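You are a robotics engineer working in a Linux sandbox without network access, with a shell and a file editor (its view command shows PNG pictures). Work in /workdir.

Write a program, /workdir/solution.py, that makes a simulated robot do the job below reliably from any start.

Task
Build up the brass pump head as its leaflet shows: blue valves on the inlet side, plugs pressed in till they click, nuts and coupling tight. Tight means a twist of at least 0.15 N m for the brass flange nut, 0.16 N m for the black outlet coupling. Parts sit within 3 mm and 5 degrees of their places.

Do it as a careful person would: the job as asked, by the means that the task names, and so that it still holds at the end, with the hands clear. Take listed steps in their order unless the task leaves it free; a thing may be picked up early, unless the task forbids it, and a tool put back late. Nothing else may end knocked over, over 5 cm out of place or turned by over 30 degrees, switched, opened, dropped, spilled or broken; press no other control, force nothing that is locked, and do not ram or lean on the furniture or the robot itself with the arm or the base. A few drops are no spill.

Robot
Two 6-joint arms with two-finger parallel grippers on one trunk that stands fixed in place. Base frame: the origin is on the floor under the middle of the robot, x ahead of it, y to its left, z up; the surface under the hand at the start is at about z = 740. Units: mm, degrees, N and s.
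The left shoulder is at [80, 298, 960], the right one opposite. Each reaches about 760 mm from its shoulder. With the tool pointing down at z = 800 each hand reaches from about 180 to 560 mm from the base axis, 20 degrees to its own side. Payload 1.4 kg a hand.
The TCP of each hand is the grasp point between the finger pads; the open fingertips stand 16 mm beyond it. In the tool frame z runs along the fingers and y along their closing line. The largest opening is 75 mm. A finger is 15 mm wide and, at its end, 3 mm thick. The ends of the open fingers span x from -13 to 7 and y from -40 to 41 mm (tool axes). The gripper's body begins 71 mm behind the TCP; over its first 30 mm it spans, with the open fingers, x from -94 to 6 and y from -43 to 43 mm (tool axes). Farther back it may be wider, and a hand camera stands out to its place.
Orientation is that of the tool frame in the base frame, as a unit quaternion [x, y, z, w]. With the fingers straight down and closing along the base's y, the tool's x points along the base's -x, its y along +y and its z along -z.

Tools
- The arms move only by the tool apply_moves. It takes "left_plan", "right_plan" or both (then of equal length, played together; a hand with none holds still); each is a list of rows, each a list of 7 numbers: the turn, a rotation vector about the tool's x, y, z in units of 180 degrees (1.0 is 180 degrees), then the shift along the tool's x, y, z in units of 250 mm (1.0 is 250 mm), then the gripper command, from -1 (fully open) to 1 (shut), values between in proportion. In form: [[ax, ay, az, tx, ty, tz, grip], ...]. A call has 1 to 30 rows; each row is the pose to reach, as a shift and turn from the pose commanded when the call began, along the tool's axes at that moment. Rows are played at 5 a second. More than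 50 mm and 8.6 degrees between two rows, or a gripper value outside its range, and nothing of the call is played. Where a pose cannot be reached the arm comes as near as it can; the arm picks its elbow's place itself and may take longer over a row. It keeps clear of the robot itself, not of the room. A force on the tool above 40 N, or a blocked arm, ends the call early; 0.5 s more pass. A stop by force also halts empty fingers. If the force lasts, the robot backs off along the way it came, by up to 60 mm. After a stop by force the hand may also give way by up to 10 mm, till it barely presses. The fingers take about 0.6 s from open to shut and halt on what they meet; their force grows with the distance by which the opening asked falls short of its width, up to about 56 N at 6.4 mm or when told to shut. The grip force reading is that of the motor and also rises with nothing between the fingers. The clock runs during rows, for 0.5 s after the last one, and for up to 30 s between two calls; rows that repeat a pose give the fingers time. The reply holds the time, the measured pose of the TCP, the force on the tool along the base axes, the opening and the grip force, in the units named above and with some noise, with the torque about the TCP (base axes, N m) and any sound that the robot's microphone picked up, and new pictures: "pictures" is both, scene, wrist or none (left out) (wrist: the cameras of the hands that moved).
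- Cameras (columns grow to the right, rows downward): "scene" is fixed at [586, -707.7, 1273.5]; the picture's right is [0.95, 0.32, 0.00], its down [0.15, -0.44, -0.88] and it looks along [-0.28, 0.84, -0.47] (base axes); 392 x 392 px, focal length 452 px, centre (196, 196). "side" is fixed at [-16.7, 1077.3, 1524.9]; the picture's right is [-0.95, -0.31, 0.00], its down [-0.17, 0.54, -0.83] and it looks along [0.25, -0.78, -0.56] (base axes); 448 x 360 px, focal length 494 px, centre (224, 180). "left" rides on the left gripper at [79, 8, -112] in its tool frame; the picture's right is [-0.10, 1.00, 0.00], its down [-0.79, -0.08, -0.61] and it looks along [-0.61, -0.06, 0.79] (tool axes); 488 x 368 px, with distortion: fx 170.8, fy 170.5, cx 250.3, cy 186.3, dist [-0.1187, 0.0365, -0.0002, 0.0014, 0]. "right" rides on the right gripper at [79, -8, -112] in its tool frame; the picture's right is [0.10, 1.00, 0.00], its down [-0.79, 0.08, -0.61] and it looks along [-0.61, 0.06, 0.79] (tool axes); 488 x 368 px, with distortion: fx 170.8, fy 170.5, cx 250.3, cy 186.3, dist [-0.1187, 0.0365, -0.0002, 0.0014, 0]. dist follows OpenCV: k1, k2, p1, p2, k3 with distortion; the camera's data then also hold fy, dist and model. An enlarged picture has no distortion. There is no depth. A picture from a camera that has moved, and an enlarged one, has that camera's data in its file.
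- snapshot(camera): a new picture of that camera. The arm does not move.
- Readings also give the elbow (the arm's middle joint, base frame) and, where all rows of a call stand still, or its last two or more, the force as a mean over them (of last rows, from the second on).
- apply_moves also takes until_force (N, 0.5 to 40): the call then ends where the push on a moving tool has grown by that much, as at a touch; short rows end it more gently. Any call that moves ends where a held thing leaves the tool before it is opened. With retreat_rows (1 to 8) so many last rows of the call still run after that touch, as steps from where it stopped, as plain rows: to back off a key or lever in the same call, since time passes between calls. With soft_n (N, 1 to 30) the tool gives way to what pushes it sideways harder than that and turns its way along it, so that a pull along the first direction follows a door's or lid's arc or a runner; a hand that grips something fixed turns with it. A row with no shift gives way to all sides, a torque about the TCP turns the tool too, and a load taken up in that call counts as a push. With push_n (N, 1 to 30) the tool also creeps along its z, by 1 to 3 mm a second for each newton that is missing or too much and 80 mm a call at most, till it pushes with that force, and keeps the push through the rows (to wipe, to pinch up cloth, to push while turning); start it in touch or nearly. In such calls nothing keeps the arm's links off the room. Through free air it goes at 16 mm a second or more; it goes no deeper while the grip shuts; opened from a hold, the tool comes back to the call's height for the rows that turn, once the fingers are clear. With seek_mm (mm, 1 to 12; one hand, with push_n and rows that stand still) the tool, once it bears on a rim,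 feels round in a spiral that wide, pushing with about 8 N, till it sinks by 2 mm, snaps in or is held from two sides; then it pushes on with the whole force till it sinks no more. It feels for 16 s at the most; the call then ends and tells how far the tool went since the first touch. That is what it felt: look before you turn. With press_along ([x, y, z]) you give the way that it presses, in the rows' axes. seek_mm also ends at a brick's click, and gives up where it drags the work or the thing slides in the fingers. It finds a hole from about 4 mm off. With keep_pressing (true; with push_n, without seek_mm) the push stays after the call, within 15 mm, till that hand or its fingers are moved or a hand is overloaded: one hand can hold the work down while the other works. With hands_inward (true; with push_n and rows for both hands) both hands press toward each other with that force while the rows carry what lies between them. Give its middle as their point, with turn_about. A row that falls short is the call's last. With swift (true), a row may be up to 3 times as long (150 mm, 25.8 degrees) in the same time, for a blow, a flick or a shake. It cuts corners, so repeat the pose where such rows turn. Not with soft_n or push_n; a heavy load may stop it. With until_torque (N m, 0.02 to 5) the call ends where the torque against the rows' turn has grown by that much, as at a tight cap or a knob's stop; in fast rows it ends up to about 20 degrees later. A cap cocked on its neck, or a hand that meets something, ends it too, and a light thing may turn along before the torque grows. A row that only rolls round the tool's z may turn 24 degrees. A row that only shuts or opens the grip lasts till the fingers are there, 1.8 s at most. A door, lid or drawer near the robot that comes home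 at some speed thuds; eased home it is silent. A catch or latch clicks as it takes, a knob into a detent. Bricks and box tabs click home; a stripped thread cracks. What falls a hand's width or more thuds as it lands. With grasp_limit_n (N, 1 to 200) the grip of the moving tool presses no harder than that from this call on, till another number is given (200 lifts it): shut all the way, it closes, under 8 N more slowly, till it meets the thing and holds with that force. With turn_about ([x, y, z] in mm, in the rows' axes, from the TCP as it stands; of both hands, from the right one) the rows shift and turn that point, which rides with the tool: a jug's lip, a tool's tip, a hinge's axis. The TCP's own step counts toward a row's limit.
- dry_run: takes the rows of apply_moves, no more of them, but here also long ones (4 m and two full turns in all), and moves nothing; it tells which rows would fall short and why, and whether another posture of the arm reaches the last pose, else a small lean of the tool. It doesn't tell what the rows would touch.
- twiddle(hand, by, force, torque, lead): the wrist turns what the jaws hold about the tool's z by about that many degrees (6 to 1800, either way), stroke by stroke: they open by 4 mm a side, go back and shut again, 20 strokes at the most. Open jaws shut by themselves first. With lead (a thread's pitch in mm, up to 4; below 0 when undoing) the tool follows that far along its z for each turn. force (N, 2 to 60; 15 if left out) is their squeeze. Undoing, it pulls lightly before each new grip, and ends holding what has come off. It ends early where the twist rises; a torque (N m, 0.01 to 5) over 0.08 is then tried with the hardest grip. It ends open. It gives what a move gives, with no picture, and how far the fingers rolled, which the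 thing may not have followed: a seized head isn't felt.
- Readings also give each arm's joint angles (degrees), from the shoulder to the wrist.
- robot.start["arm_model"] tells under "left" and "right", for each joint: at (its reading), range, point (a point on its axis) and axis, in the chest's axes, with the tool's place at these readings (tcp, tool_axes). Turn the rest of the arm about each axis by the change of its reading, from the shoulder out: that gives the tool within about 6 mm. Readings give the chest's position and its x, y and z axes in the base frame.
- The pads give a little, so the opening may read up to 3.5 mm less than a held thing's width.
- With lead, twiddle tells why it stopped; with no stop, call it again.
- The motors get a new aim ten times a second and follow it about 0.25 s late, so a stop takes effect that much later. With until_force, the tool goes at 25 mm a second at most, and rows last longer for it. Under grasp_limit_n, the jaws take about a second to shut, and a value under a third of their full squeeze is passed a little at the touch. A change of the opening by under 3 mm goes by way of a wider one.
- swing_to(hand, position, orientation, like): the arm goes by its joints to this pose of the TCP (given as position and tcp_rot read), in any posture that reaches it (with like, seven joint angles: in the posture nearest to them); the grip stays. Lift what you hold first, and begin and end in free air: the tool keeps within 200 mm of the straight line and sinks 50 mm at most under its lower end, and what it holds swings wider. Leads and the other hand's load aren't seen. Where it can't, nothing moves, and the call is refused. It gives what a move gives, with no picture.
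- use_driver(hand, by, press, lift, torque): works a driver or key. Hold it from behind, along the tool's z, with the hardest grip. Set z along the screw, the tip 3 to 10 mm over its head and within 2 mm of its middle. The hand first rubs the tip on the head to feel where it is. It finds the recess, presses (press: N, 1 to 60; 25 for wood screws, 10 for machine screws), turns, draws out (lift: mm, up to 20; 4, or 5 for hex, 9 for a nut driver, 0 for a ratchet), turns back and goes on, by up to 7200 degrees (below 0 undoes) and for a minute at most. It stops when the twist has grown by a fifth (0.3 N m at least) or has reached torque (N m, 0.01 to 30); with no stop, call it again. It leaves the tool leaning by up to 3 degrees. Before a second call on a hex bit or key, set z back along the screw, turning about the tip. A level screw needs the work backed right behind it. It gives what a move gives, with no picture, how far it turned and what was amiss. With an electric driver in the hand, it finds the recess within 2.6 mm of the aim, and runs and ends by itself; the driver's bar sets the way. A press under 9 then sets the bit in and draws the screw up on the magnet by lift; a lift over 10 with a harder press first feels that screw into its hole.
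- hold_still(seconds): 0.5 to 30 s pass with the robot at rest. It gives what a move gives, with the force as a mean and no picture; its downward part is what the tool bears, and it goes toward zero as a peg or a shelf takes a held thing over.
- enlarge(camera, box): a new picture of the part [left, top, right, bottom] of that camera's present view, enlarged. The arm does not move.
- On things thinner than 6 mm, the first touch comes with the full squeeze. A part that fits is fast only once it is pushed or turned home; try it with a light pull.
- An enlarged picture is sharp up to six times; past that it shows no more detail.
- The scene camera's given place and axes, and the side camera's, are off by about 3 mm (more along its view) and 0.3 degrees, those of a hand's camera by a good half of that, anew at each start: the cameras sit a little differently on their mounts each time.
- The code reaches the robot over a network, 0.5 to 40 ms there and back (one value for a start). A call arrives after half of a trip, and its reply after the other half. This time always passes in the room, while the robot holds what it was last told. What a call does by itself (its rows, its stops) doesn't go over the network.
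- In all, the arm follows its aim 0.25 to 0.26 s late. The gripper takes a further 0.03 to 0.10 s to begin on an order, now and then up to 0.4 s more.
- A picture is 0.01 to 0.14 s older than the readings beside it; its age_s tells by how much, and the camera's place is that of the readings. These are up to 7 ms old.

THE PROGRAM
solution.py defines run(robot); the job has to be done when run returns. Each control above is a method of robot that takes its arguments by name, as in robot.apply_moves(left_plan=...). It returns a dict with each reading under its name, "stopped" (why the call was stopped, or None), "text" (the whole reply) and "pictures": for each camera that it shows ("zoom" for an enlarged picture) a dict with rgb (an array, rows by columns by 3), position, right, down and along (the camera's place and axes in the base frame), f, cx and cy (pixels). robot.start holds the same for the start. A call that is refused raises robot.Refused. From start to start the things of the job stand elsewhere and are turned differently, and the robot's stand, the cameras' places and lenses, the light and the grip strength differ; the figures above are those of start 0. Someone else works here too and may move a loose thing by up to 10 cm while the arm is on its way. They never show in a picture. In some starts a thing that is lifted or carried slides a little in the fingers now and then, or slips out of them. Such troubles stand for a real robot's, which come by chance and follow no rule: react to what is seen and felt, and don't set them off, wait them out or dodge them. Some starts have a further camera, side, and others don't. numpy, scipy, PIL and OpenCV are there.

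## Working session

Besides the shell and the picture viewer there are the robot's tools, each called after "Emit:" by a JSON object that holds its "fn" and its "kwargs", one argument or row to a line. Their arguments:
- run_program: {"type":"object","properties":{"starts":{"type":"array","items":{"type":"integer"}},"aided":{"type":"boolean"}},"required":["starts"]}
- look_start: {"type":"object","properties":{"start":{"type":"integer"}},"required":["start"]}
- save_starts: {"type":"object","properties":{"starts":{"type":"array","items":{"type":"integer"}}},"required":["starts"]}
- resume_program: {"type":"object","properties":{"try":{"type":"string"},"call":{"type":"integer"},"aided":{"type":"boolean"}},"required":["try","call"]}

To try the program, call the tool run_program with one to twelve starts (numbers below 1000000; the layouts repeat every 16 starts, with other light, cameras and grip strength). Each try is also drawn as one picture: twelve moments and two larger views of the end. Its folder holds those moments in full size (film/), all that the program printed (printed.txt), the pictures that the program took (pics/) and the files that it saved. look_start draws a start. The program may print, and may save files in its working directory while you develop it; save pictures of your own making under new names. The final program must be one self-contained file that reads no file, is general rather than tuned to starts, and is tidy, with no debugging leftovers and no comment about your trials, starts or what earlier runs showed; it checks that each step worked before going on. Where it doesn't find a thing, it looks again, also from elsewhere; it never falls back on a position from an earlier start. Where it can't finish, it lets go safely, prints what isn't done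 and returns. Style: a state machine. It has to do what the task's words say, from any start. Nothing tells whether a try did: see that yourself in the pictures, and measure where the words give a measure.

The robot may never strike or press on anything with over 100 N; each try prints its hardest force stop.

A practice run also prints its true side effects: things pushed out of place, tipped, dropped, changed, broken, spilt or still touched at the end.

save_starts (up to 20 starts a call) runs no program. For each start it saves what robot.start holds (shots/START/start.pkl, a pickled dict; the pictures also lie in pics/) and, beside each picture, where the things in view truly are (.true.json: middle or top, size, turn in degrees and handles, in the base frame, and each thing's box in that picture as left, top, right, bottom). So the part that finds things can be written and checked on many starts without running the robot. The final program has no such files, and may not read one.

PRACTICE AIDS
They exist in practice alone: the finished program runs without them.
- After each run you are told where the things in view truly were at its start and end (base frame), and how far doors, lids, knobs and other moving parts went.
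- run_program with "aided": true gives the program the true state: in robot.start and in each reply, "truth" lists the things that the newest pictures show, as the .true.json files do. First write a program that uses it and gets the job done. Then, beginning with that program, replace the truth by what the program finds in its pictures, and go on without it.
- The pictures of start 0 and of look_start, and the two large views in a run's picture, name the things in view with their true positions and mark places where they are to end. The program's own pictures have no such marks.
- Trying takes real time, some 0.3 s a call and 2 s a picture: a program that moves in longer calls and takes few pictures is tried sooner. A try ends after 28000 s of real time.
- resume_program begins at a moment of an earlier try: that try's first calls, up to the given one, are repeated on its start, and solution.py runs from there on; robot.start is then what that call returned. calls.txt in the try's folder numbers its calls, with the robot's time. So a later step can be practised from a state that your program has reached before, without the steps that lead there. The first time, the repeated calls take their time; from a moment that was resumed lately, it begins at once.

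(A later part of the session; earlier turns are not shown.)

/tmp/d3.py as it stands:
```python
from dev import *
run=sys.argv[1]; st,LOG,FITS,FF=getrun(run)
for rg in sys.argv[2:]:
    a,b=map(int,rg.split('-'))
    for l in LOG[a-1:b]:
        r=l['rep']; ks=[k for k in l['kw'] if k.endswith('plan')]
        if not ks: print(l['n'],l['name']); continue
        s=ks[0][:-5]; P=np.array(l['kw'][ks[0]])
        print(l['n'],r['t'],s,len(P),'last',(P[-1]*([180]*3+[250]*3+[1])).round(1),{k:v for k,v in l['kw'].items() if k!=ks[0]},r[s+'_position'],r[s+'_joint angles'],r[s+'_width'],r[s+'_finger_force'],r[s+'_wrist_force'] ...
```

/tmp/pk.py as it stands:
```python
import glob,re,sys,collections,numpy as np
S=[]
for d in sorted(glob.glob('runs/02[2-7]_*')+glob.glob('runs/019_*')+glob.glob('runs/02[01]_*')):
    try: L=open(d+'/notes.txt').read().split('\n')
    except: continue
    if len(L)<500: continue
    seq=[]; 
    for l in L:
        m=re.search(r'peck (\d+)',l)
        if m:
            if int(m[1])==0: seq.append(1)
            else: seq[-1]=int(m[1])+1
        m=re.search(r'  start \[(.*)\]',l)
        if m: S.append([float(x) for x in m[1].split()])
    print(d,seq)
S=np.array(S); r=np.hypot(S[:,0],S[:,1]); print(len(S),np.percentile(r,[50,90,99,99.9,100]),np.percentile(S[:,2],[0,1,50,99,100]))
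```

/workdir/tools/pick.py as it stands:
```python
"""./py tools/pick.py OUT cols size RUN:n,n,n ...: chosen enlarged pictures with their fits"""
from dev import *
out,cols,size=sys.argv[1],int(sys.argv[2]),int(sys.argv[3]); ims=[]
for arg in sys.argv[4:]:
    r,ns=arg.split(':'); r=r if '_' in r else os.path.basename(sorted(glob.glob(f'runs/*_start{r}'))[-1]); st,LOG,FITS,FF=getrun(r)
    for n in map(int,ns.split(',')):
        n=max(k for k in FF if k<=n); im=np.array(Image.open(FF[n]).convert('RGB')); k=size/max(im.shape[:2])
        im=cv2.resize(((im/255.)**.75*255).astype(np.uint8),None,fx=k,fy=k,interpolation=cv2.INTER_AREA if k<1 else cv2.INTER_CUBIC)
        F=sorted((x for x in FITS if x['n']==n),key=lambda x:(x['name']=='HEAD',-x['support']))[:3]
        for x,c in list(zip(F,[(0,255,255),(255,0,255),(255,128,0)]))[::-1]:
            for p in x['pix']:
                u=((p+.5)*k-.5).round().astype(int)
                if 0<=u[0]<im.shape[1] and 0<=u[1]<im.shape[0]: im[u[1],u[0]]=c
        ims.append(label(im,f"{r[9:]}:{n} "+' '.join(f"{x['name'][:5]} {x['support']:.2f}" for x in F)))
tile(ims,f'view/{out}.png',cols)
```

Emit:
{"fn": "run_program", "kwargs": {
  "starts": [160,161,162,163,164,165,166,167,200,169,170,171]
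}}

```text
start 160: the program ran to its end; ended at 2159 s after 1337 calls; force stops 0; side effects: none; picture: runs/032_start160/film.png
truly, at the start (base frame, mm): blue check valve middle [298.0, 375.0, 755.0], turned 116.0 degrees; blue check valve middle [550.0, 158.0, 755.0], turned -54.0 degrees; blue check valve middle [528.0, 96.0, 755.0], turned 72.0 degrees; black valve cover middle [218.0, 23.0, 756.0], turned -99.0 degrees; red check valve middle [210.0, 282.0, 755.0], turned -57.0 degrees; red check valve middle [414.0, 281.0, 755.0], turned -163.0 degrees; red check valve middle [544.0, 247.0, 755.0], turned 145.0 degrees; black valve cover middle [280.0, 18.0, 756.0], turned -90.0 degrees; large jetter middle [313.0, -72.0, 748.0], turned 98.0 degrees; valve plug middle [222.0, 351.0, 750.0], turned 9.0 degrees; valve plug middle [431.0, 202.0, 750.0], turned -95.0 degrees; valve plug middle [355.0, 235.0, 750.0], turned -10.0 degrees; brass flange nut middle [311.0, -207.0, 747.0], turned 9.0 degrees; brass flange nut middle [285.0, -131.0, 747.0], turned 53.0 degrees; valve plug middle [241.0, 225.0, 750.0], turned -159.0 degrees; valve plug middle [374.0, 166.0, 750.0], turned -115.0 degrees
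truly, at the end (base frame, mm): blue check valve middle [378.0, 76.0, 789.0], turned 69.0 degrees; blue check valve middle [377.0, 32.0, 789.0], turned -71.0 degrees; blue check valve middle [378.0, -11.0, 789.0], turned 58.0 degrees; black valve cover middle [431.0, 33.0, 812.0], turned -90.0 degrees; red check valve middle [431.0, 75.0, 789.0], turned -133.0 degrees; red check valve middle [431.0, 32.0, 789.0], turned 168.0 degrees; red check valve middle [432.0, -11.0, 789.0], turned 108.0 degrees; black valve cover middle [377.0, 32.0, 812.0], turned -90.0 degrees; large jetter middle [405.0, -96.0, 811.0], turned -120.0 degrees; valve plug middle [432.0, 75.0, 798.0], turned -66.0 degrees; valve plug middle [378.0, 33.0, 798.0], turned -127.0 degrees; valve plug middle [378.0, 76.0, 798.0], turned -57.0 degrees; brass flange nut middle [432.0, 108.0, 823.0], turned -38.0 degrees; brass flange nut middle [378.0, -43.0, 823.0], turned 147.0 degrees; valve plug middle [432.0, -11.0, 798.0], turned -130.0 degrees; valve plug middle [378.0, -10.0, 798.0], turned -113.0 degrees
APPROACH: the blue valve doesn't lie as it did
The pump head is built up.
calls 1337 sim 2160 real 2624 cpu 141

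start 161: the program ran to its end; ended at 2181 s after 1363 calls; force stops 1, the hardest at 41 N; side effects: none; picture: runs/032_start161/film.png
truly, at the start (base frame, mm): blue check valve middle [292.0, 180.0, 755.0], turned -65.0 degrees; blue check valve middle [506.0, 234.0, 755.0], turned 75.0 degrees; blue check valve middle [629.0, 142.0, 755.0], turned -62.0 degrees; black valve cover middle [288.0, 3.0, 752.0], turned -86.0 degrees; red check valve middle [557.0, 195.0, 755.0], turned 131.0 degrees; red check valve middle [621.0, 376.0, 755.0], turned -159.0 degrees; red check valve middle [390.0, 154.0, 755.0], turned -58.0 degrees; black valve cover middle [374.0, 16.0, 756.0], turned -82.0 degrees; large jetter middle [532.0, -195.0, 753.0], turned -74.0 degrees; valve plug middle [682.0, 302.0, 750.0], turned -109.0 degrees; valve plug middle [332.0, 248.0, 750.0], turned -141.0 degrees; valve plug middle [621.0, 42.0, 750.0], turned -143.0 degrees; brass flange nut middle [448.0, -194.0, 747.0], turned -160.0 degrees; brass flange nut middle [326.0, -132.0, 747.0], turned 69.0 degrees; valve plug middle [483.0, 348.0, 750.0], turned -165.0 degrees; valve plug middle [277.0, 344.0, 750.0], turned -129.0 degrees
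truly, at the end (base frame, mm): blue check valve middle [478.0, 75.0, 789.0], turned -34.0 degrees; blue check valve middle [478.0, 32.0, 789.0], turned 47.0 degrees; blue check valve middle [478.0, -10.0, 789.0], turned -87.0 degrees; black valve cover middle [531.0, 33.0, 812.0], turned 90.0 degrees; red check valve middle [532.0, -11.0, 789.0], turned 115.0 degrees; red check valve middle [532.0, 76.0, 789.0], turned 175.0 degrees; red check valve middle [532.0, 33.0, 789.0], turned -74.0 degrees; black valve cover middle [477.0, 33.0, 812.0], turned -90.0 degrees; large jetter middle [505.0, -95.0, 811.0], turned -58.0 degrees; valve plug middle [532.0, -10.0, 798.0], turned -152.0 degrees; valve plug middle [478.0, 76.0, 798.0], turned 174.0 degrees; valve plug middle [478.0, -10.0, 798.0], turned -127.0 degrees; brass flange nut middle [532.0, -43.0, 823.0], turned -43.0 degrees; brass flange nut middle [478.0, 109.0, 823.0], turned 38.0 degrees; valve plug middle [532.0, 33.0, 798.0], turned 150.0 degrees; valve plug middle [532.0, 76.0, 798.0], turned 96.0 degrees
APPROACH: the left arm was stopped: stopped in row 5 (left hand): the force on the tool passed its limit at 41 N (the readings are from after the stop); the commanded pose is now the measured one
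APPROACH: the blue valve doesn't lie as it did
INSERT: the coupling doesn't go in
The pump head is built up.
calls 1363 sim 2181 real 2625 cpu 159

start 162: the program ran to its end; ended at 1905 s after 1061 calls; force stops 0; side effects: none; picture: runs/032_start162/film.png
truly, at the start (base frame, mm): blue check valve middle [466.0, 219.0, 755.0], turned 26.0 degrees; blue check valve middle [235.0, 285.0, 755.0], turned 135.0 degrees; blue check valve middle [378.0, 236.0, 755.0], turned -166.0 degrees; black valve cover middle [220.0, -32.0, 756.0], turned -90.0 degrees; red check valve middle [544.0, 24.0, 755.0], turned 118.0 degrees; red check valve middle [211.0, 171.0, 755.0], turned -149.0 degrees; red check valve middle [514.0, -23.0, 755.0], turned 34.0 degrees; black valve cover middle [280.0, -32.0, 756.0], turned -90.0 degrees; large jetter middle [373.0, -221.0, 753.0], turned -180.0 degrees; valve plug middle [447.0, 271.0, 750.0], turned -100.0 degrees; valve plug middle [519.0, -92.0, 750.0], turned -154.0 degrees; valve plug middle [177.0, 37.0, 750.0], turned 2.0 degrees; brass flange nut middle [314.0, -221.0, 747.0], turned -67.0 degrees; brass flange nut middle [259.0, -162.0, 747.0], turned 101.0 degrees; valve plug middle [440.0, 140.0, 750.0], turned 112.0 degrees; valve plug middle [219.0, 101.0, 750.0], turned -44.0 degrees
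truly, at the end (base frame, mm): blue check valve middle [378.0, -61.0, 789.0], turned -32.0 degrees; blue check valve middle [378.0, 26.0, 789.0], turned 61.0 degrees; blue check valve middle [378.0, -17.0, 789.0], turned 164.0 degrees; black valve cover middle [431.0, -17.0, 812.0], turned -90.0 degrees; red check valve middle [432.0, -17.0, 789.0], turned 101.0 degrees; red check valve middle [432.0, 25.0, 789.0], turned 106.0 degrees; red check valve middle [432.0, -60.0, 789.0], turned 3.0 degrees; black valve cover middle [377.0, -17.0, 812.0], turned -90.0 degrees; large jetter middle [405.0, -145.0, 811.0], turned 91.0 degrees; valve plug middle [432.0, 26.0, 798.0], turned -145.0 degrees; valve plug middle [378.0, -60.0, 798.0], turned -123.0 degrees; valve plug middle [432.0, -60.0, 798.0], turned 120.0 degrees; brass flange nut middle [378.0, 59.0, 823.0], turned 162.0 degrees; brass flange nut middle [378.0, -93.0, 823.0], turned -168.0 degrees; valve plug middle [378.0, -17.0, 798.0], turned 39.0 degrees; valve plug middle [378.0, 26.0, 798.0], turned -90.0 degrees
The pump head is built up.
calls 1061 sim 1905 real 2339 cpu 135

start 163: the program ran to its end; ended at 2010 s after 1181 calls; force stops 0; side effects: none; picture: runs/032_start163/film.png
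truly, at the start (base frame, mm): blue check valve middle [578.0, 271.0, 755.0], turned 92.0 degrees; blue check valve middle [170.0, -64.0, 755.0], turned -27.0 degrees; blue check valve middle [443.0, 154.0, 755.0], turned 91.0 degrees; black valve cover middle [220.0, -82.0, 756.0], turned -90.0 degrees; red check valve middle [499.0, 141.0, 755.0], turned -9.0 degrees; red check valve middle [312.0, 95.0, 755.0], turned 87.0 degrees; red check valve middle [420.0, 299.0, 755.0], turned -90.0 degrees; black valve cover middle [286.0, -72.0, 756.0], turned -91.0 degrees; large jetter middle [538.0, -157.0, 753.0], turned 12.0 degrees; valve plug middle [331.0, 147.0, 750.0], turned 34.0 degrees; valve plug middle [597.0, 197.0, 750.0], turned -15.0 degrees; valve plug middle [519.0, -62.0, 750.0], turned -167.0 degrees; brass flange nut middle [299.0, -207.0, 747.0], turned -117.0 degrees; brass flange nut middle [477.0, -387.0, 747.0], turned 43.0 degrees; valve plug middle [511.0, 65.0, 750.0], turned -150.0 degrees; valve plug middle [232.0, 248.0, 750.0], turned -111.0 degrees
truly, at the end (base frame, mm): blue check valve middle [378.0, -24.0, 789.0], turned 31.0 degrees; blue check valve middle [378.0, -110.0, 789.0], turned 75.0 degrees; blue check valve middle [378.0, -67.0, 789.0], turned 75.0 degrees; black valve cover middle [431.0, -68.0, 812.0], turned -90.0 degrees; red check valve middle [432.0, -68.0, 789.0], turned -40.0 degrees; red check valve middle [432.0, -110.0, 789.0], turned 88.0 degrees; red check valve middle [432.0, -24.0, 789.0], turned -150.0 degrees; black valve cover middle [377.0, -68.0, 812.0], turned -90.0 degrees; large jetter middle [405.0, -196.0, 811.0], turned 11.0 degrees; valve plug middle [432.0, -110.0, 798.0], turned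 4.0 degrees; valve plug middle [432.0, -67.0, 798.0], turned -46.0 degrees; valve plug middle [378.0, -110.0, 798.0], turned -168.0 degrees; brass flange nut middle [378.0, -143.0, 823.0], turned -119.0 degrees; brass flange nut middle [432.0, -143.0, 823.0], turned -168.0 degrees; valve plug middle [378.0, -67.0, 798.0], turned 179.0 degrees; valve plug middle [432.0, -24.0, 798.0], turned 117.0 degrees
The pump head is built up.
calls 1181 sim 2010 real 2500 cpu 144

start 164: the program ran to its end; ended at 2120 s after 1272 calls; force stops 0; side effects: none; picture: runs/032_start164/film.png
truly, at the start (base frame, mm): blue check valve middle [376.0, 333.0, 755.0], turned -149.0 degrees; blue check valve middle [207.0, 160.0, 755.0], turned -144.0 degrees; blue check valve middle [589.0, 284.0, 755.0], turned 60.0 degrees; black valve cover middle [220.0, 18.0, 756.0], turned -90.0 degrees; red check valve middle [271.0, 162.0, 755.0], turned -116.0 degrees; red check valve middle [194.0, 291.0, 755.0], turned -104.0 degrees; red check valve middle [435.0, 362.0, 755.0], turned -175.0 degrees; black valve cover middle [288.0, 16.0, 756.0], turned -94.0 degrees; large jetter middle [276.0, -188.0, 753.0], turned -176.0 degrees; valve plug middle [288.0, 216.0, 750.0], turned -72.0 degrees; valve plug middle [351.0, 239.0, 750.0], turned 43.0 degrees; valve plug middle [450.0, 294.0, 750.0], turned -76.0 degrees; brass flange nut middle [542.0, -70.0, 747.0], turned 37.0 degrees; brass flange nut middle [274.0, -234.0, 747.0], turned -97.0 degrees; valve plug middle [470.0, 219.0, 750.0], turned 159.0 degrees; valve plug middle [502.0, -20.0, 750.0], turned -11.0 degrees
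truly, at the end (base frame, mm): blue check valve middle [378.0, 32.0, 789.0], turned 105.0 degrees; blue check valve middle [378.0, -10.0, 789.0], turned -112.0 degrees; blue check valve middle [377.0, 75.0, 789.0], turned -13.0 degrees; black valve cover middle [431.0, 32.0, 812.0], turned -90.0 degrees; red check valve middle [432.0, 75.0, 789.0], turned -115.0 degrees; red check valve middle [432.0, 32.0, 789.0], turned 76.0 degrees; red check valve middle [432.0, -11.0, 789.0], turned 142.0 degrees; black valve cover middle [377.0, 32.0, 812.0], turned -90.0 degrees; large jetter middle [405.0, -96.0, 811.0], turned 168.0 degrees; valve plug middle [432.0, 33.0, 798.0], turned -86.0 degrees; valve plug middle [378.0, 75.0, 798.0], turned -2.0 degrees; valve plug middle [432.0, 76.0, 798.0], turned -122.0 degrees; brass flange nut middle [378.0, 109.0, 823.0], turned -9.0 degrees; brass flange nut middle [432.0, -43.0, 823.0], turned -71.0 degrees; valve plug middle [432.0, -10.0, 798.0], turned 107.0 degrees; valve plug middle [378.0, -10.0, 798.0], turned -40.0 degrees
No loose red valve was seen.
SCREW: the right arm was stopped: stopped in row 10 (right hand): the held thing left the tool; the commanded pose is now the measured one
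SCREW: the right arm was stopped: stopped in row 3 (right hand): the held thing left the tool; the commanded pose is now the measured one
The pump head is built up.
calls 1272 sim 2120 real 2578 cpu 147

start 165: the program ran to its end; ended at 2002 s after 1223 calls; force stops 0; side effects: none; picture: runs/032_start165/film.png
truly, at the start (base frame, mm): blue check valve middle [391.0, 307.0, 755.0], turned -175.0 degrees; blue check valve middle [227.0, 122.0, 755.0], turned -75.0 degrees; blue check valve middle [529.0, 56.0, 755.0], turned 144.0 degrees; black valve cover middle [218.0, -38.0, 756.0], turned -95.0 degrees; red check valve middle [495.0, 170.0, 755.0], turned 64.0 degrees; red check valve middle [283.0, 327.0, 755.0], turned -72.0 degrees; red check valve middle [365.0, 177.0, 755.0], turned -161.0 degrees; black valve cover middle [287.0, -27.0, 756.0], turned -95.0 degrees; large jetter middle [539.0, -140.0, 753.0], turned -23.0 degrees; valve plug middle [429.0, 198.0, 750.0], turned -124.0 degrees; valve plug middle [319.0, 268.0, 750.0], turned 64.0 degrees; valve plug middle [283.0, 209.0, 750.0], turned 75.0 degrees; brass flange nut middle [522.0, -16.0, 747.0], turned -165.0 degrees; brass flange nut middle [512.0, -88.0, 747.0], turned -161.0 degrees; valve plug middle [454.0, 253.0, 750.0], turned -92.0 degrees; valve plug middle [277.0, 119.0, 750.0], turned -170.0 degrees
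truly, at the end (base frame, mm): blue check valve middle [378.0, 26.0, 789.0], turned 172.0 degrees; blue check valve middle [378.0, -17.0, 789.0], turned -50.0 degrees; blue check valve middle [378.0, -60.0, 789.0], turned 112.0 degrees; black valve cover middle [431.0, -18.0, 812.0], turned -90.0 degrees; red check valve middle [432.0, -60.0, 789.0], turned 18.0 degrees; red check valve middle [432.0, 26.0, 789.0], turned -164.0 degrees; red check valve middle [432.0, -17.0, 789.0], turned -178.0 degrees; black valve cover middle [377.0, -17.0, 812.0], turned -90.0 degrees; large jetter middle [405.0, -146.0, 811.0], turned -6.0 degrees; valve plug middle [378.0, -17.0, 798.0], turned -158.0 degrees; valve plug middle [432.0, -17.0, 798.0], turned 66.0 degrees; valve plug middle [378.0, 26.0, 798.0], turned 47.0 degrees; brass flange nut middle [378.0, 59.0, 823.0], turned 43.0 degrees; brass flange nut middle [378.0, -93.0, 823.0], turned -111.0 degrees; valve plug middle [432.0, -60.0, 798.0], turned -133.0 degrees; valve plug middle [378.0, -60.0, 798.0], turned 177.0 degrees
CARRY: the left arm was stopped: stopped in row 1 (left hand): the held thing left the tool; the commanded pose is now the measured one
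APPROACH: the nut doesn't lie as it did
The pump head is built up.
calls 1223 sim 2002 real 2531 cpu 141

start 166: the program ran to its end; ended at 2034 s after 1246 calls; force stops 0; side effects: none; picture: runs/032_start166/film.png
truly, at the start (base frame, mm): blue check valve middle [414.0, 183.0, 755.0], turned -119.0 degrees; blue check valve middle [347.0, 183.0, 755.0], turned 83.0 degrees; blue check valve middle [386.0, 120.0, 755.0], turned -56.0 degrees; black valve cover middle [269.0, -36.0, 756.0], turned -81.0 degrees; red check valve middle [308.0, 263.0, 755.0], turned -134.0 degrees; red check valve middle [284.0, 190.0, 755.0], turned -130.0 degrees; red check valve middle [261.0, 271.0, 755.0], turned -122.0 degrees; black valve cover middle [331.0, -34.0, 756.0], turned -87.0 degrees; large jetter middle [353.0, -239.0, 753.0], turned -149.0 degrees; valve plug middle [411.0, 273.0, 750.0], turned 92.0 degrees; valve plug middle [560.0, 321.0, 750.0], turned 7.0 degrees; valve plug middle [326.0, 100.0, 750.0], turned -109.0 degrees; brass flange nut middle [288.0, -170.0, 747.0], turned -110.0 degrees; brass flange nut middle [494.0, -224.0, 747.0], turned -29.0 degrees; valve plug middle [474.0, 290.0, 750.0], turned 100.0 degrees; valve plug middle [528.0, 134.0, 750.0], turned 21.0 degrees
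truly, at the end (base frame, mm): blue check valve middle [428.0, -17.0, 789.0], turned -142.0 degrees; blue check valve middle [428.0, 26.0, 789.0], turned 20.0 degrees; blue check valve middle [428.0, -60.0, 789.0], turned -68.0 degrees; black valve cover middle [481.0, -17.0, 812.0], turned -90.0 degrees; red check valve middle [482.0, -17.0, 789.0], turned -117.0 degrees; red check valve middle [482.0, -60.0, 789.0], turned -175.0 degrees; red check valve middle [482.0, 26.0, 789.0], turned 115.0 degrees; black valve cover middle [427.0, -17.0, 812.0], turned -90.0 degrees; large jetter middle [454.0, -145.0, 811.0], turned -166.0 degrees; valve plug middle [482.0, -60.0, 798.0], turned 33.0 degrees; valve plug middle [482.0, 26.0, 798.0], turned -67.0 degrees; valve plug middle [428.0, -17.0, 798.0], turned -121.0 degrees; brass flange nut middle [482.0, 59.0, 823.0], turned -159.0 degrees; brass flange nut middle [482.0, -93.0, 823.0], turned 30.0 degrees; valve plug middle [482.0, -17.0, 798.0], turned 60.0 degrees; valve plug middle [428.0, 26.0, 798.0], turned -23.0 degrees
GRASP: the fingers didn't close on the nut
TIGHTEN: the left arm was stopped: stopped in row 2 (left hand): the held thing left the tool; the commanded pose is now the measured one
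The pump head is built up.
calls 1246 sim 2034 real 2456 cpu 138

start 167: the program ran to its end; ended at 2227 s after 1346 calls; force stops 0; side effects: none; picture: runs/032_start167/film.png
truly, at the start (base frame, mm): blue check valve middle [465.0, 192.0, 755.0], turned -1.0 degrees; blue check valve middle [436.0, 54.0, 755.0], turned 158.0 degrees; blue check valve middle [506.0, 110.0, 755.0], turned -76.0 degrees; black valve cover middle [380.0, -72.0, 756.0], turned -90.0 degrees; red check valve middle [340.0, 156.0, 755.0], turned 157.0 degrees; red check valve middle [642.0, 131.0, 755.0], turned 77.0 degrees; red check valve middle [321.0, -150.0, 755.0], turned 13.0 degrees; black valve cover middle [430.0, -82.0, 756.0], turned -90.0 degrees; large jetter middle [360.0, -325.0, 753.0], turned -178.0 degrees; valve plug middle [431.0, 103.0, 750.0], turned -130.0 degrees; valve plug middle [691.0, 15.0, 750.0], turned 86.0 degrees; valve plug middle [364.0, 68.0, 750.0], turned 61.0 degrees; brass flange nut middle [584.0, -280.0, 747.0], turned 48.0 degrees; brass flange nut middle [679.0, -183.0, 747.0], turned 23.0 degrees; valve plug middle [688.0, 234.0, 750.0], turned 63.0 degrees; valve plug middle [396.0, 176.0, 750.0], turned 43.0 degrees
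truly, at the end (base frame, mm): blue check valve middle [528.0, -25.0, 789.0], turned -31.0 degrees; blue check valve middle [528.0, -110.0, 789.0], turned 132.0 degrees; blue check valve middle [528.0, -67.0, 789.0], turned -91.0 degrees; black valve cover middle [581.0, -68.0, 812.0], turned -90.0 degrees; red check valve middle [582.0, -24.0, 789.0], turned 107.0 degrees; red check valve middle [582.0, -110.0, 789.0], turned 47.0 degrees; red check valve middle [582.0, -68.0, 789.0], turned -16.0 degrees; black valve cover middle [527.0, -67.0, 812.0], turned 90.0 degrees; large jetter middle [556.0, -195.0, 811.0], turned -163.0 degrees; valve plug middle [528.0, -67.0, 798.0], turned -154.0 degrees; valve plug middle [528.0, -110.0, 798.0], turned 65.0 degrees; valve plug middle [528.0, -24.0, 798.0], turned 61.0 degrees; brass flange nut middle [528.0, -143.0, 823.0], turned 125.0 degrees; brass flange nut middle [528.0, 9.0, 823.0], turned -97.0 degrees; valve plug middle [582.0, -24.0, 798.0], turned -5.0 degrees; valve plug middle [582.0, -67.0, 798.0], turned 28.0 degrees
SCREW: the fingers didn't close on the nut
The pump head is built up.
calls 1346 sim 2227 real 2594 cpu 146

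start 200: the program ran to its end; ended at 2425 s after 1479 calls; force stops 0; side effects: none; picture: runs/032_start200/film.png
truly, at the start (base frame, mm): blue check valve middle [315.0, -8.0, 755.0], turned 14.0 degrees; blue check valve middle [316.0, 265.0, 755.0], turned -114.0 degrees; blue check valve middle [356.0, -47.0, 755.0], turned 11.0 degrees; black valve cover middle [426.0, -44.0, 756.0], turned -45.0 degrees; red check valve middle [545.0, 351.0, 755.0], turned -156.0 degrees; red check valve middle [486.0, 368.0, 755.0], turned 133.0 degrees; red check valve middle [520.0, 298.0, 755.0], turned -172.0 degrees; black valve cover middle [470.0, 1.0, 756.0], turned -45.0 degrees; large jetter middle [612.0, -115.0, 753.0], turned 167.0 degrees; valve plug middle [386.0, 227.0, 750.0], turned 11.0 degrees; valve plug middle [351.0, 354.0, 750.0], turned -72.0 degrees; valve plug middle [412.0, 343.0, 750.0], turned -145.0 degrees; brass flange nut middle [660.0, -215.0, 747.0], turned 41.0 degrees; brass flange nut middle [503.0, -154.0, 747.0], turned 20.0 degrees; valve plug middle [377.0, 88.0, 750.0], turned -105.0 degrees; valve plug middle [266.0, 167.0, 750.0], turned -139.0 degrees
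truly, at the end (base frame, mm): blue check valve middle [527.0, 78.0, 789.0], turned 45.0 degrees; blue check valve middle [497.0, 109.0, 789.0], turned -113.0 degrees; blue check valve middle [557.0, 48.0, 789.0], turned 45.0 degrees; black valve cover middle [564.0, 116.0, 812.0], turned -45.0 degrees; red check valve middle [565.0, 117.0, 789.0], turned 171.0 degrees; red check valve middle [535.0, 147.0, 789.0], turned 105.0 degrees; red check valve middle [596.0, 86.0, 789.0], turned 159.0 degrees; black valve cover middle [526.0, 78.0, 812.0], turned -45.0 degrees; large jetter middle [636.0, 7.0, 811.0], turned -93.0 degrees; valve plug middle [497.0, 109.0, 798.0], turned -3.0 degrees; valve plug middle [535.0, 147.0, 798.0], turned -102.0 degrees; valve plug middle [596.0, 86.0, 798.0], turned -175.0 degrees; brass flange nut middle [619.0, 63.0, 823.0], turned 150.0 degrees; brass flange nut middle [581.0, 24.0, 823.0], turned 30.0 degrees; valve plug middle [558.0, 48.0, 798.0], turned -105.0 degrees; valve plug middle [565.0, 116.0, 798.0], turned -79.0 degrees
The pump head is built up.
calls 1479 sim 2425 real 2777 cpu 159

start 169: the program ran to its end; ended at 1921 s after 1098 calls; force stops 0; side effects: none; picture: runs/032_start169/film.png
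truly, at the start (base frame, mm): blue check valve middle [532.0, 166.0, 755.0], turned -62.0 degrees; blue check valve middle [524.0, 29.0, 755.0], turned -133.0 degrees; blue check valve middle [542.0, 84.0, 755.0], turned 57.0 degrees; black valve cover middle [205.0, -82.0, 752.0], turned -86.0 degrees; red check valve middle [299.0, 172.0, 755.0], turned 12.0 degrees; red check valve middle [277.0, 360.0, 755.0], turned 80.0 degrees; red check valve middle [191.0, 347.0, 755.0], turned 73.0 degrees; black valve cover middle [296.0, 18.0, 756.0], turned -87.0 degrees; large jetter middle [348.0, -152.0, 753.0], turned -60.0 degrees; valve plug middle [522.0, 245.0, 750.0], turned -11.0 degrees; valve plug middle [381.0, 267.0, 750.0], turned 145.0 degrees; valve plug middle [422.0, 368.0, 750.0], turned -49.0 degrees; brass flange nut middle [282.0, -200.0, 747.0], turned 23.0 degrees; brass flange nut middle [486.0, -241.0, 747.0], turned 175.0 degrees; valve plug middle [223.0, 122.0, 750.0], turned -21.0 degrees; valve plug middle [214.0, 185.0, 750.0], turned 67.0 degrees
truly, at the end (base frame, mm): blue check valve middle [378.0, 76.0, 789.0], turned -109.0 degrees; blue check valve middle [378.0, -10.0, 789.0], turned -165.0 degrees; blue check valve middle [378.0, 33.0, 789.0], turned 36.0 degrees; black valve cover middle [431.0, 33.0, 812.0], turned -90.0 degrees; red check valve middle [432.0, -10.0, 789.0], turned 42.0 degrees; red check valve middle [432.0, 33.0, 789.0], turned 7.0 degrees; red check valve middle [432.0, 76.0, 789.0], turned -30.0 degrees; black valve cover middle [377.0, 33.0, 812.0], turned -90.0 degrees; large jetter middle [405.0, -95.0, 811.0], turned -74.0 degrees; valve plug middle [432.0, -10.0, 798.0], turned -58.0 degrees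; valve plug middle [378.0, 75.0, 798.0], turned 130.0 degrees; valve plug middle [432.0, 75.0, 798.0], turned 148.0 degrees; brass flange nut middle [378.0, -44.0, 823.0], turned 37.0 degrees; brass flange nut middle [378.0, 108.0, 823.0], turned 164.0 degrees; valve plug middle [378.0, 32.0, 798.0], turned -54.0 degrees; valve plug middle [432.0, 32.0, 798.0], turned 158.0 degrees
The pump head is built up.
calls 1098 sim 1921 real 2407 cpu 131

start 170: the program ran to its end; ended at 2022 s after 1188 calls; force stops 0; side effects: none; picture: runs/032_start170/film.png
truly, at the start (base frame, mm): blue check valve middle [269.0, 255.0, 755.0], turned -7.0 degrees; blue check valve middle [544.0, 381.0, 755.0], turned 26.0 degrees; blue check valve middle [656.0, 217.0, 755.0], turned 6.0 degrees; black valve cover middle [291.0, 13.0, 753.0], turned -85.0 degrees; red check valve middle [430.0, 242.0, 755.0], turned -42.0 degrees; red check valve middle [511.0, 210.0, 755.0], turned 159.0 degrees; red check valve middle [402.0, 298.0, 755.0], turned 55.0 degrees; black valve cover middle [390.0, -1.0, 756.0], turned -86.0 degrees; large jetter middle [385.0, -151.0, 753.0], turned -103.0 degrees; valve plug middle [599.0, 193.0, 750.0], turned -76.0 degrees; valve plug middle [620.0, 126.0, 750.0], turned -110.0 degrees; valve plug middle [521.0, 324.0, 750.0], turned 7.0 degrees; brass flange nut middle [590.0, -261.0, 747.0], turned -47.0 degrees; brass flange nut middle [332.0, -214.0, 747.0], turned -59.0 degrees; valve plug middle [676.0, 388.0, 750.0], turned 129.0 degrees; valve plug middle [469.0, 333.0, 750.0], turned 156.0 degrees
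truly, at the end (base frame, mm): blue check valve middle [478.0, 33.0, 789.0], turned 24.0 degrees; blue check valve middle [478.0, 76.0, 789.0], turned -21.0 degrees; blue check valve middle [478.0, -10.0, 789.0], turned -44.0 degrees; black valve cover middle [531.0, 33.0, 812.0], turned 90.0 degrees; red check valve middle [532.0, 33.0, 789.0], turned -55.0 degrees; red check valve middle [532.0, -11.0, 789.0], turned 138.0 degrees; red check valve middle [532.0, 76.0, 789.0], turned 38.0 degrees; black valve cover middle [477.0, 33.0, 812.0], turned -90.0 degrees; large jetter middle [505.0, -95.0, 811.0], turned -105.0 degrees; valve plug middle [478.0, 75.0, 798.0], turned -122.0 degrees; valve plug middle [478.0, -11.0, 798.0], turned -124.0 degrees; valve plug middle [532.0, -10.0, 798.0], turned -45.0 degrees; brass flange nut middle [532.0, -44.0, 823.0], turned -30.0 degrees; brass flange nut middle [532.0, 108.0, 823.0], turned -97.0 degrees; valve plug middle [532.0, 75.0, 798.0], turned 39.0 degrees; valve plug middle [532.0, 32.0, 798.0], turned 110.0 degrees
APPROACH: the blue valve doesn't lie as it did
The pump head is built up.
calls 1188 sim 2022 real 2452 cpu 149

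start 171: the program ran to its end; ended at 2043 s after 1194 calls; force stops 0; side effects: none; picture: runs/032_start171/film.png
truly, at the start (base frame, mm): blue check valve middle [471.0, 196.0, 755.0], turned 129.0 degrees; blue check valve middle [394.0, 317.0, 755.0], turned 69.0 degrees; blue check valve middle [373.0, 78.0, 755.0], turned -28.0 degrees; black valve cover middle [320.0, -32.0, 756.0], turned -90.0 degrees; red check valve middle [271.0, -32.0, 755.0], turned -7.0 degrees; red check valve middle [323.0, 108.0, 755.0], turned -21.0 degrees; red check valve middle [610.0, 21.0, 755.0], turned -161.0 degrees; black valve cover middle [378.0, -57.0, 756.0], turned -91.0 degrees; large jetter middle [270.0, -295.0, 753.0], turned -121.0 degrees; valve plug middle [568.0, 145.0, 750.0], turned -100.0 degrees; valve plug middle [292.0, 246.0, 750.0], turned -122.0 degrees; valve plug middle [376.0, 140.0, 750.0], turned -112.0 degrees; brass flange nut middle [388.0, -241.0, 747.0], turned -72.0 degrees; brass flange nut middle [277.0, -164.0, 747.0], turned 85.0 degrees; valve plug middle [514.0, 357.0, 750.0], turned 164.0 degrees; valve plug middle [417.0, 266.0, 750.0], turned -7.0 degrees
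truly, at the end (base frame, mm): blue check valve middle [478.0, -18.0, 789.0], turned 114.0 degrees; blue check valve middle [478.0, 25.0, 789.0], turned 26.0 degrees; blue check valve middle [478.0, -61.0, 789.0], turned -24.0 degrees; black valve cover middle [531.0, -17.0, 812.0], turned -90.0 degrees; red check valve middle [532.0, 25.0, 789.0], turned -33.0 degrees; red check valve middle [532.0, -18.0, 789.0], turned -52.0 degrees; red check valve middle [532.0, -61.0, 789.0], turned -176.0 degrees; black valve cover middle [477.0, -18.0, 812.0], turned -90.0 degrees; large jetter middle [505.0, -145.0, 811.0], turned -2.0 degrees; valve plug middle [478.0, -60.0, 798.0], turned -128.0 degrees; valve plug middle [532.0, -17.0, 798.0], turned -151.0 degrees; valve plug middle [478.0, -17.0, 798.0], turned -117.0 degrees; brass flange nut middle [478.0, -93.0, 823.0], turned 100.0 degrees; brass flange nut middle [478.0, 59.0, 823.0], turned -4.0 degrees; valve plug middle [532.0, 26.0, 798.0], turned 103.0 degrees; valve plug middle [478.0, 26.0, 798.0], turned -60.0 degrees
GRASP: the right arm was stopped: stopped in row 7 (right hand): the held thing left the tool; the commanded pose is now the measured one
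SCREW: the fingers didn't close on the nut
The pump head is built up.
calls 1194 sim 2044 real 2485 cpu 157
```

```bash
cd /workdir; sed -i "s/glob.glob('runs\/02\[2-7\]_\*')+glob.glob('runs\/019_\*')+glob.glob('runs\/02\[01\]_\*')/glob.glob('runs\/'+sys.argv[1]+'_*')/" /tmp/pk.py; python3 /tmp/pk.py 032; f=runs/032_start161/notes.txt; grep -v "stops so far" $f > /tmp/n161; grep -n -B8 -A12 "passed its limit" /tmp/n161 | cut -c1-170 | head -40; grep -n -B100 "coupling doesn't go in" /tmp/n161 | grep -v trim | cut -c1-150
```

```text
runs/032_start160 [1, 1, 1, 1, 1, 1, 1, 1, 2, 1, 1, 1, 1, 1, 1, 1, 2, 1, 1, 1]
runs/032_start161 [1, 1, 1, 1, 1, 1, 1, 1, 1, 2, 1, 1, 1, 1, 1, 1, 1, 2, 1, 12]
runs/032_start162 [3, 1, 1, 1, 1, 1, 1, 1, 1, 1, 1, 1, 4, 2, 1, 1, 1, 1, 1, 1]
runs/032_start163 [1, 2, 1, 1, 1, 1, 1, 1, 1, 1, 1, 1, 1, 2, 10, 1, 1, 1, 1, 1]
runs/032_start164 [1, 1, 1, 1, 1, 1, 1, 1, 1, 1, 1, 1, 1, 1, 1, 1, 1, 1, 1, 3]
runs/032_start165 [1, 1, 1, 1, 1, 1, 1, 1, 1, 1, 1, 1, 1, 1, 1, 1, 1, 1, 1, 1]
runs/032_start166 [1, 1, 1, 1, 2, 1, 1, 1, 1, 1, 2, 1, 1, 1, 1, 1, 1, 1, 1, 1]
runs/032_start167 [1, 1, 1, 1, 1, 1, 2, 1, 1, 1, 1, 2, 1, 1, 1, 1, 1, 1, 1, 1]
runs/032_start169 [1, 1, 1, 1, 1, 1, 1, 1, 1, 1, 1, 1, 1, 6, 1, 1, 1, 1, 1, 1]
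runs/032_start170 [1, 1, 1, 2, 1, 1, 1, 1, 1, 1, 1, 1, 1, 1, 1, 1, 1, 1, 1, 2]
runs/032_start171 [1, 1, 1, 4, 1, 2, 2, 2, 1, 1, 1, 2, 1, 2, 1, 1, 1, 1, 1, 1]
runs/032_start200 [1, 1, 1, 2, 1, 1, 1, 1, 1, 1, 1, 1, 2, 1, 1, 2, 2, 1, 1, 1]
903 [1.60312195 2.84604989 3.7634511  4.41050931 4.46542271] [-5.2 -3.6  0.4  3.   4.8]
23-[82 92s]   trim [0.01 0.66 -0.] [0.1 0.57 0.25 -1.17 -0.62 -0.02]
24-[83 93s]   peck 0 [1.52 0.78 -8.57] [0.49 -0.42] -0.00 -8.57
25-[84 95s]   in -3.48
26-[89 99s]   sight 0.68 464 [-0.88 -0.65 -0.61]
27-[89 99s]   seated 0.59 27 [0.33 0.29 0.4]
28-[89 99s] CHOOSE blue valve (-27.0, 0.0)
29-[89 99s]   plan left 5.15 [-9. 38. 106. 9. -3. -5.] lean 30
30-[89 99s] APPROACH
31:[95 105s] MISHAP the left arm was stopped: stopped in row 5 (left hand): the force on the tool passed its limit at 41 N (the readings are from after the stop); the com
32-[95 105s] RECOVER
33-[96 107s] SEARCH
34-[99 109s] CHOOSE blue valve (-27.0, 0.0)
35-[99 109s]   plan left 5.15 [-8. 44. 91. 27. -2. -5.] lean 20
36-[99 109s] APPROACH
37-[103 114s]   identify blue valve 0.87 [498.3 235.9 754.6] tilt 0 heading 0
38-[103 114s]   plan left 4.89 [-8. 45. 91. 27. -2. -5.] lean 20
39-[103 114s] GRASP
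40-[104 117s]   down [0.5 0.49 0.9]
41-[105 118s]   width 12.20
42-[107 120s]   held 0.59 [0.1 3.1 -0.3 0.7 -0.4 -0.]
43-[107 120s]     slid 0.61 [1. 3.1 -1.1 0.8 -0.3 -0.] 0.42
742-[1123 1821s]   down [-0.18 -1.75 0.04]
743-[1124 1822s]   width 14.30
744-[1126 1824s]   held 0.22 [-0.1 0.2 0.5 -0.1 0.3 -0.]
745-[1126 1824s]     slid 0.65 [-0.2 2.8 0.2 1.1 -0.6 0.] 0.51
746-[1126 1824s] CARRY
747-[1128 1827s]   held 0.73 [0.1 0.1 -0.1 -0.4 -0. -0.]
748-[1130 1829s]   held 0.67 [-0. -0. -0.1 -0.3 0.4 -0.]
749-[1130 1829s]     slid 0.67 [0.9 0.2 -0.9 -0.8 1.3 -0.] 0.67
753-[1133 1835s]   peck 0 [-0.35 -0.52 -8.97] [0.89 0.78] 0.00 -8.97
754-[1136 1838s]   seated 0.71 69 [-0.12 0. 0.13]
755-[1136 1838s] CHOOSE coupling (0.0, -128.0)
756-[1136 1838s]   plan right 5.07 [14. 22. 132. 8. 1. -2.] lean 20
757-[1136 1838s] APPROACH
758-[1140 1842s]   identify coupling 0.67 [356.5 -226.5 764.9] tilt 0 heading 0
759-[1140 1842s]   plan right 4.65 [14. 22. 132. 8. 1. -1.] lean 20
760-[1140 1842s] GRASP
761-[1141 1847s]   down [0.1 0.02 0.72]
762-[1142 1848s]   width 34.80
763-[1144 1850s]   held 0.26 [-1.1 2.1 -0.8 0. -0.4 -0.]
764-[1144 1850s]     slid 0.38 [4.4 3.7 -14.2 6.4 -20.7 0.] -0.08
765-[1144 1850s] CARRY
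766-[1146 1855s]   held 0.35 [-1.2 2.4 -0.2 0.4 -0.4 -0.]
767-[1146 1855s]     slid 0.64 [-1.7 2. -26.7 -1. 2.2 -0.] -0.30
768-[1148 1858s]   held 0.36 [-1.2 2.5 -0.4 0.4 -0.4 -0.]
769-[1148 1858s]     slid 0.66 [-0.6 2.6 -27.7 -0.7 2.1 -0.] -0.37
772-[1149 1860s]   peck 0 [2.04 -2.48 19.12] [-0.26 -0.29] 0.00 19.12
773-[1152 1863s]   held 0.34 [-1. 2.5 -0.6 0.7 -0.5 -0.]
774-[1152 1863s]     slid 0.50 [1. 3. -20.9 2. -8.1 0.] -0.18
777-[1153 1865s]   peck 1 [1.74 -1.44 18.92] [-0.37 -0.65] 0.00 18.92
778-[1156 1868s]   held 0.35 [-1. 2.5 -0.8 0.4 -0.4 -0.]
779-[1156 1868s]     slid 0.50 [1.5 3. -20.4 2.3 -9.1 0.] -0.14
782-[1157 1870s]   peck 2 [1.73 -1.46 18.99] [-0.49 -0.73] 0.00 18.99
783-[1160 1873s]   held 0.34 [-1. 2.4 -0.9 0.4 -0.2 -0.]
784-[1160 1873s]     slid 0.50 [1.6 3. -20.6 2.1 -9. 0.] -0.15
788-[1162 1877s]   peck 3 [1.6 -0.65 19.1] [-0.58 -0.75] 0.00 19.10
789-[1165 1880s]   held 0.37 [-1.1 2.5 -0.5 0.6 -0.4 -0.]
790-[1165 1880s]     slid 0.68 [-0.7 2.3 -28.3 -1.4 3.2 -0.] -0.38
794-[1167 1884s]   peck 4 [1.61 -1.17 18.75] [-0.52 -0.73] 0.00 18.75
795-[1170 1886s]   held 0.37 [-1.1 2.4 -0.5 0.5 -0.4 -0.]
796-[1170 1886s]     slid 0.67 [-0.5 2.3 -28.5 -1.4 3.3 -0.] -0.39
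800-[1172 1890s]   peck 5 [1.59 -0.84 18.89] [-0.57 -0.71] 0.00 18.89
801-[1175 1893s]   held 0.34 [-0.9 2.5 -0.9 0.5 -0.4 -0.]
802-[1175 1893s]     slid 0.65 [-0.6 2.3 -28.1 -1.2 2.6 -0.] -0.39
805-[1176 1895s]   peck 6 [1.99 -1.67 18.84] [-0.62 -0.75] 0.00 18.84
806-[1179 1898s]   held 0.33 [-0.9 2.5 -0.7 0.6 -0.4 -0.]
807-[1179 1898s]     slid 0.46 [1.5 3.1 -17.2 3.2 -12.7 0.] -0.10
811-[1181 1902s]   peck 7 [1.97 -0.8 18.97] [-0.67 -1.02] 0.00 18.97
812-[1184 1905s]   held 0.33 [-0. 2.1 -0.7 0.2 -0.6 -0.]
813-[1184 1905s]     slid 0.45 [1.6 3. -17.4 3.1 -12.6 0.] -0.10
818-[1187 1911s]   peck 8 [1.78 -0.87 19.02] [-0.7 -1.05] 0.00 19.02
819-[1190 1914s]   held 0.34 [-0.2 1.9 0. 0.3 0.1 -0.]
820-[1190 1914s]     slid 0.48 [1.1 2.7 -21. 1.7 -8.2 0.] -0.18
827-[1198 1932s]   peck 9 [1.8 -1.95 19.02] [-0.94 -0.89] 0.00 19.02
828-[1201 1935s]   held 0.34 [-1. 2. -1. 0.1 0. -0.]
829-[1201 1935s]     slid 0.46 [1.7 3. -18.4 2.9 -11.7 0.] -0.10
836-[1209 1953s]   peck 10 [1.56 -1.45 18.99] [-0.45 -0.52] 0.00 18.99
837-[1212 1956s]   held 0.35 [-0.6 2.2 -1.2 0.3 -0.3 -0.]
838-[1212 1956s]     slid 0.67 [-0.9 2.2 -27.6 -1.2 2.4 -0.] -0.35
841-[1213 1958s]   peck 11 [1.96 -1.9 18.81] [-0.52 -0.59] 0.00 18.81
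842:[1213 1958s] MISHAP the coupling doesn't go in
```

```bash
cd /workdir && ./py /tmp/d3.py 032_start161 1141-1150 1213-1220 88-97 | cut -c1-260; ./py tools/pick.py a 4 370 032_start161:1140,1144,1146,1148,1152,1212; grep -n -A12 "coupling doesn't go in" /tmp/n161 | cut -c1-150
```

```text
1141 1847.0 right 15 last [-1.4  1.8 -1.5 22.5  4.4 49.7 -0.3] {} [360.1, -229.4, 766.7] [13.8, 22.3, 0.0, 132.2, 8.5, 90.6, -2.1] 49.1 0.0 [0.2, 1.3, 2.1] None
1142 1848.2 right 1 last [ 0.3 -0.5 -0.1 -4.3 -0.5 -3.4  1. ] {'grasp_limit_n': 200} [360.5, -229.2, 766.8] [13.9, 22.2, 0.0, 132.2, 8.4, 90.6, -2.1] 34.8 57.3 [2.2, 0.9, 1.4] None
1143 1850.4 right 8 last [  0.3  -1.8   1.4 -24.6  -0.  -51.2   1. ] {} [360.3, -228.7, 811.6] [13.9, 14.2, 0.0, 129.5, 18.7, 90.6, -1.4] 10.4 57.6 [0.2, -0.7, -4.6] None
1144 enlarge
1145 1854.7 right 17 last [  -5.8    0.4  -16.9 -176.    95.4    8.3    1. ] {} [505.8, -97.1, 871.8] [24.7, 45.4, 0.0, 65.4, 51.5, 89.0, -6.5] 10.4 56.7 [-4.2, -2.1, 0.0] None
1146 enlarge
1147 1857.7 right 9 last [ 1.4  1.9  1.8 19.2 -1.1 27.8  1. ] {} [503.4, -98.5, 861.0] [24.8, 45.2, 0.0, 68.4, 48.8, 89.5, -5.5] 10.4 57.4 [5.3, 1.8, 10.9] None
1148 enlarge
1149 1860.0 right 6 last [ -0.3  -4.7   0.2 -23.4  -2.  -18.1   1. ] {} [504.1, -98.6, 861.6] [24.6, 45.2, 0.0, 68.3, 48.8, 89.3, -5.4] 10.4 57.4 [1.4, 0.1, 3.2] None
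1150 1861.1 right 3 last [ 0.   4.2  0.6 21.1 -5.   7.3  1. ] {} [504.6, -100.9, 861.1] [24.4, 45.1, 0.0, 68.4, 48.8, 89.3, -5.5] 10.4 56.7 [5.2, 3.2, 6.8] None
1213 1958.2 right 6 last [ -0.4  -4.5   0.1 -21.5  -2.7 -18.    1. ] {} [504.3, -98.5, 861.3] [24.8, 44.9, 0.0, 68.7, 48.2, 91.2, -0.2] 10.4 57.3 [-1.1, -1.1, 1.8] None
1214 1958.9 right 1 last [-0.1  2.9  0.  12.1 -0.4 -2.5  1. ] {} [504.3, -99.3, 861.2] [24.8, 44.9, 0.0, 68.8, 48.3, 91.2, -0.2] 10.4 57.1 [-1.4, -0.4, 1.2] None
1215 1960.2 right 1 last [ 0.   0.1  0.1  0.2 -0.6 -0.   0.4] {'grasp_limit_n': 200} [504.5, -99.8, 861.2] [24.7, 44.9, 0.0, 68.8, 48.3, 91.2, -0.3] 21.3 0.0 [0.3, 1.0, 0.7] None
1216 1961.9 right 6 last [ -0.1  -2.1   0.3 -20.2  -6.3 -52.9   0.4] {} [506.0, -101.3, 896.6] [24.5, 43.8, 0.0, 62.6, 55.3, 91.2, -0.3] 21.3 0.0 [-0.3, 0.2, -4.3] None
1217 1962.6 right 1 last [-0.   0.8 -0.1  3.8  1.2  8.8  0. ] {'grasp_limit_n': 200} [505.8, -101.2, 897.4] [24.5, 43.8, 0.0, 62.5, 55.4, 91.2, -0.3] 37.4 0.1 [4.2, 1.9, 0.2] None
1218 enlarge
1219 1964.9 right 1 last [-0.  -0.  -0.  -0.   0.1 -0.  -0.4] {'grasp_limit_n': 200} [506.0, -101.2, 897.5] [24.5, 43.9, 0.0, 62.3, 55.6, 91.2, -0.3] 52.5 0.1 [-3.5, -0.9, -3.2] None
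1220 1967.8 right 12 last [-22.6   2.  -56.6  17.7   2.8  42.6  -0.4] {} [505.7, -100.5, 864.8] [23.0, 51.5, 0.0, 55.5, 65.7, 73.9, -60.4] 52.5 0.1 [-11.2, -4.2, -0.8] None
88 98.9 left 5 last [ -0.2  -2.3   0.6 -40.2   1.4 -43.6   0.4] {} [478.6, 3.3, 805.7] [33.9, 41.7, 0.0, 92.9, 10.8, 82.6, -11.7] 15.9 0.0 [3.3, -3.3, -22.7] None
89 enlarge
90 100.3 left 1 last [ 0.2  1.  -0.1 27.6 -1.3 33.2  0.4] {} [478.2, 2.6, 804.5] [34.0, 41.9, 0.0, 92.9, 10.7, 82.6, -11.7] 15.9 0.1 [1.0, -1.4, -3.9] None
91 101.5 left 1 last [-0.  -0.   0.   1.1 -0.   1.3  0.2] {'grasp_limit_n': 200} [478.6, 3.1, 804.4] [33.9, 41.9, 0.0, 92.9, 10.7, 82.6, -11.7] 16.1 0.0 [1.6, -1.4, -2.9] None
92 102.2 left 1 last [ 0.   0.  -0.   0.1 -0.   0.1  0.2] {'grasp_limit_n': 200} [478.6, 3.0, 804.4] [34.0, 41.9, 0.0, 92.9, 10.7, 82.6, -11.7] 16.1 0.1 [1.2, -1.2, -2.7] None
93 102.9 left 1 last [-0.  -0.   0.  -0.   0.   0.   0.2] {'grasp_limit_n': 200} [478.6, 3.0, 804.4] [34.0, 41.9, 0.0, 92.9, 10.7, 82.6, -11.7] 16.1 0.2 [1.4, -0.6, -2.8] None
94 104.5 left 12 last [-24.3  10.2 -39.5 143.6 175.9 -90.2   0.2] {} [482.9, 9.0, 816.1] [33.0, 39.8, 0.0, 94.4, 9.6, 82.5, -10.2] 16.4 0.1 [0.3, -0.3, 0.2] stopped in row 5 (left hand): the force on the tool passed its limit at 41 N (the readings are from aft
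95 swing_to
96 106.7 left 5 last [  0.1  -1.4   0.9 -31.   -4.3 -31.2   0.2] {} [482.5, 4.7, 844.4] [33.4, 37.1, 0.0, 92.1, 14.2, 82.6, -10.4] 31.5 0.0 [0.1, 0.3, -3.4] None
97 109.3 left 10 last [ -17.4   19.4  -32.4   91.8  149.4 -213.4   -1. ] {} [447.5, 248.4, 962.5] [7.5, 19.4, 0.0, 85.3, 57.7, 88.9, -3.3] 74.9 0.2 [-0.2, -0.2, -3.9] None
842:[1213 1958s] MISHAP the coupling doesn't go in
843-[1213 1958s] RECOVER
844-[1218 1963s]   seated 0.66 223 [0.32 0.26 5.32]
845-[1218 1963s] ENGAGE
846-[1218 1963s]   strokes right [20. 85.3 -34.7] 4.71
847-[1221 1968s]   seated 0.63 236 [0.19 0.26 5.87]
848-[1223 1972s]   start [2.6 -0.1 -0.8] 34.60
849-[1225 1977s]   stroke 1 False 116.66 [1.6 -2.6 -1.] 34.60 [-0.18 0.3 0.11]
850-[1229 1985s]   start [2.5 -0.6 1.] 34.60
851-[1231 1989s]   stroke 2 False 236.92 [0.8 -1.9 0.7] 34.60 [-0.21 0.19 0.11]
852-[1235 1997s]   start [2.3 0.8 0.8] 34.80
853-[1237 2002s]   stroke 3 False 357.30 [1.6 -2.1 0.6] 34.60 [-0.03 0.12 0.11]
854-[1241 2009s]   start [2.2 0.7 -0.6] 34.80
```

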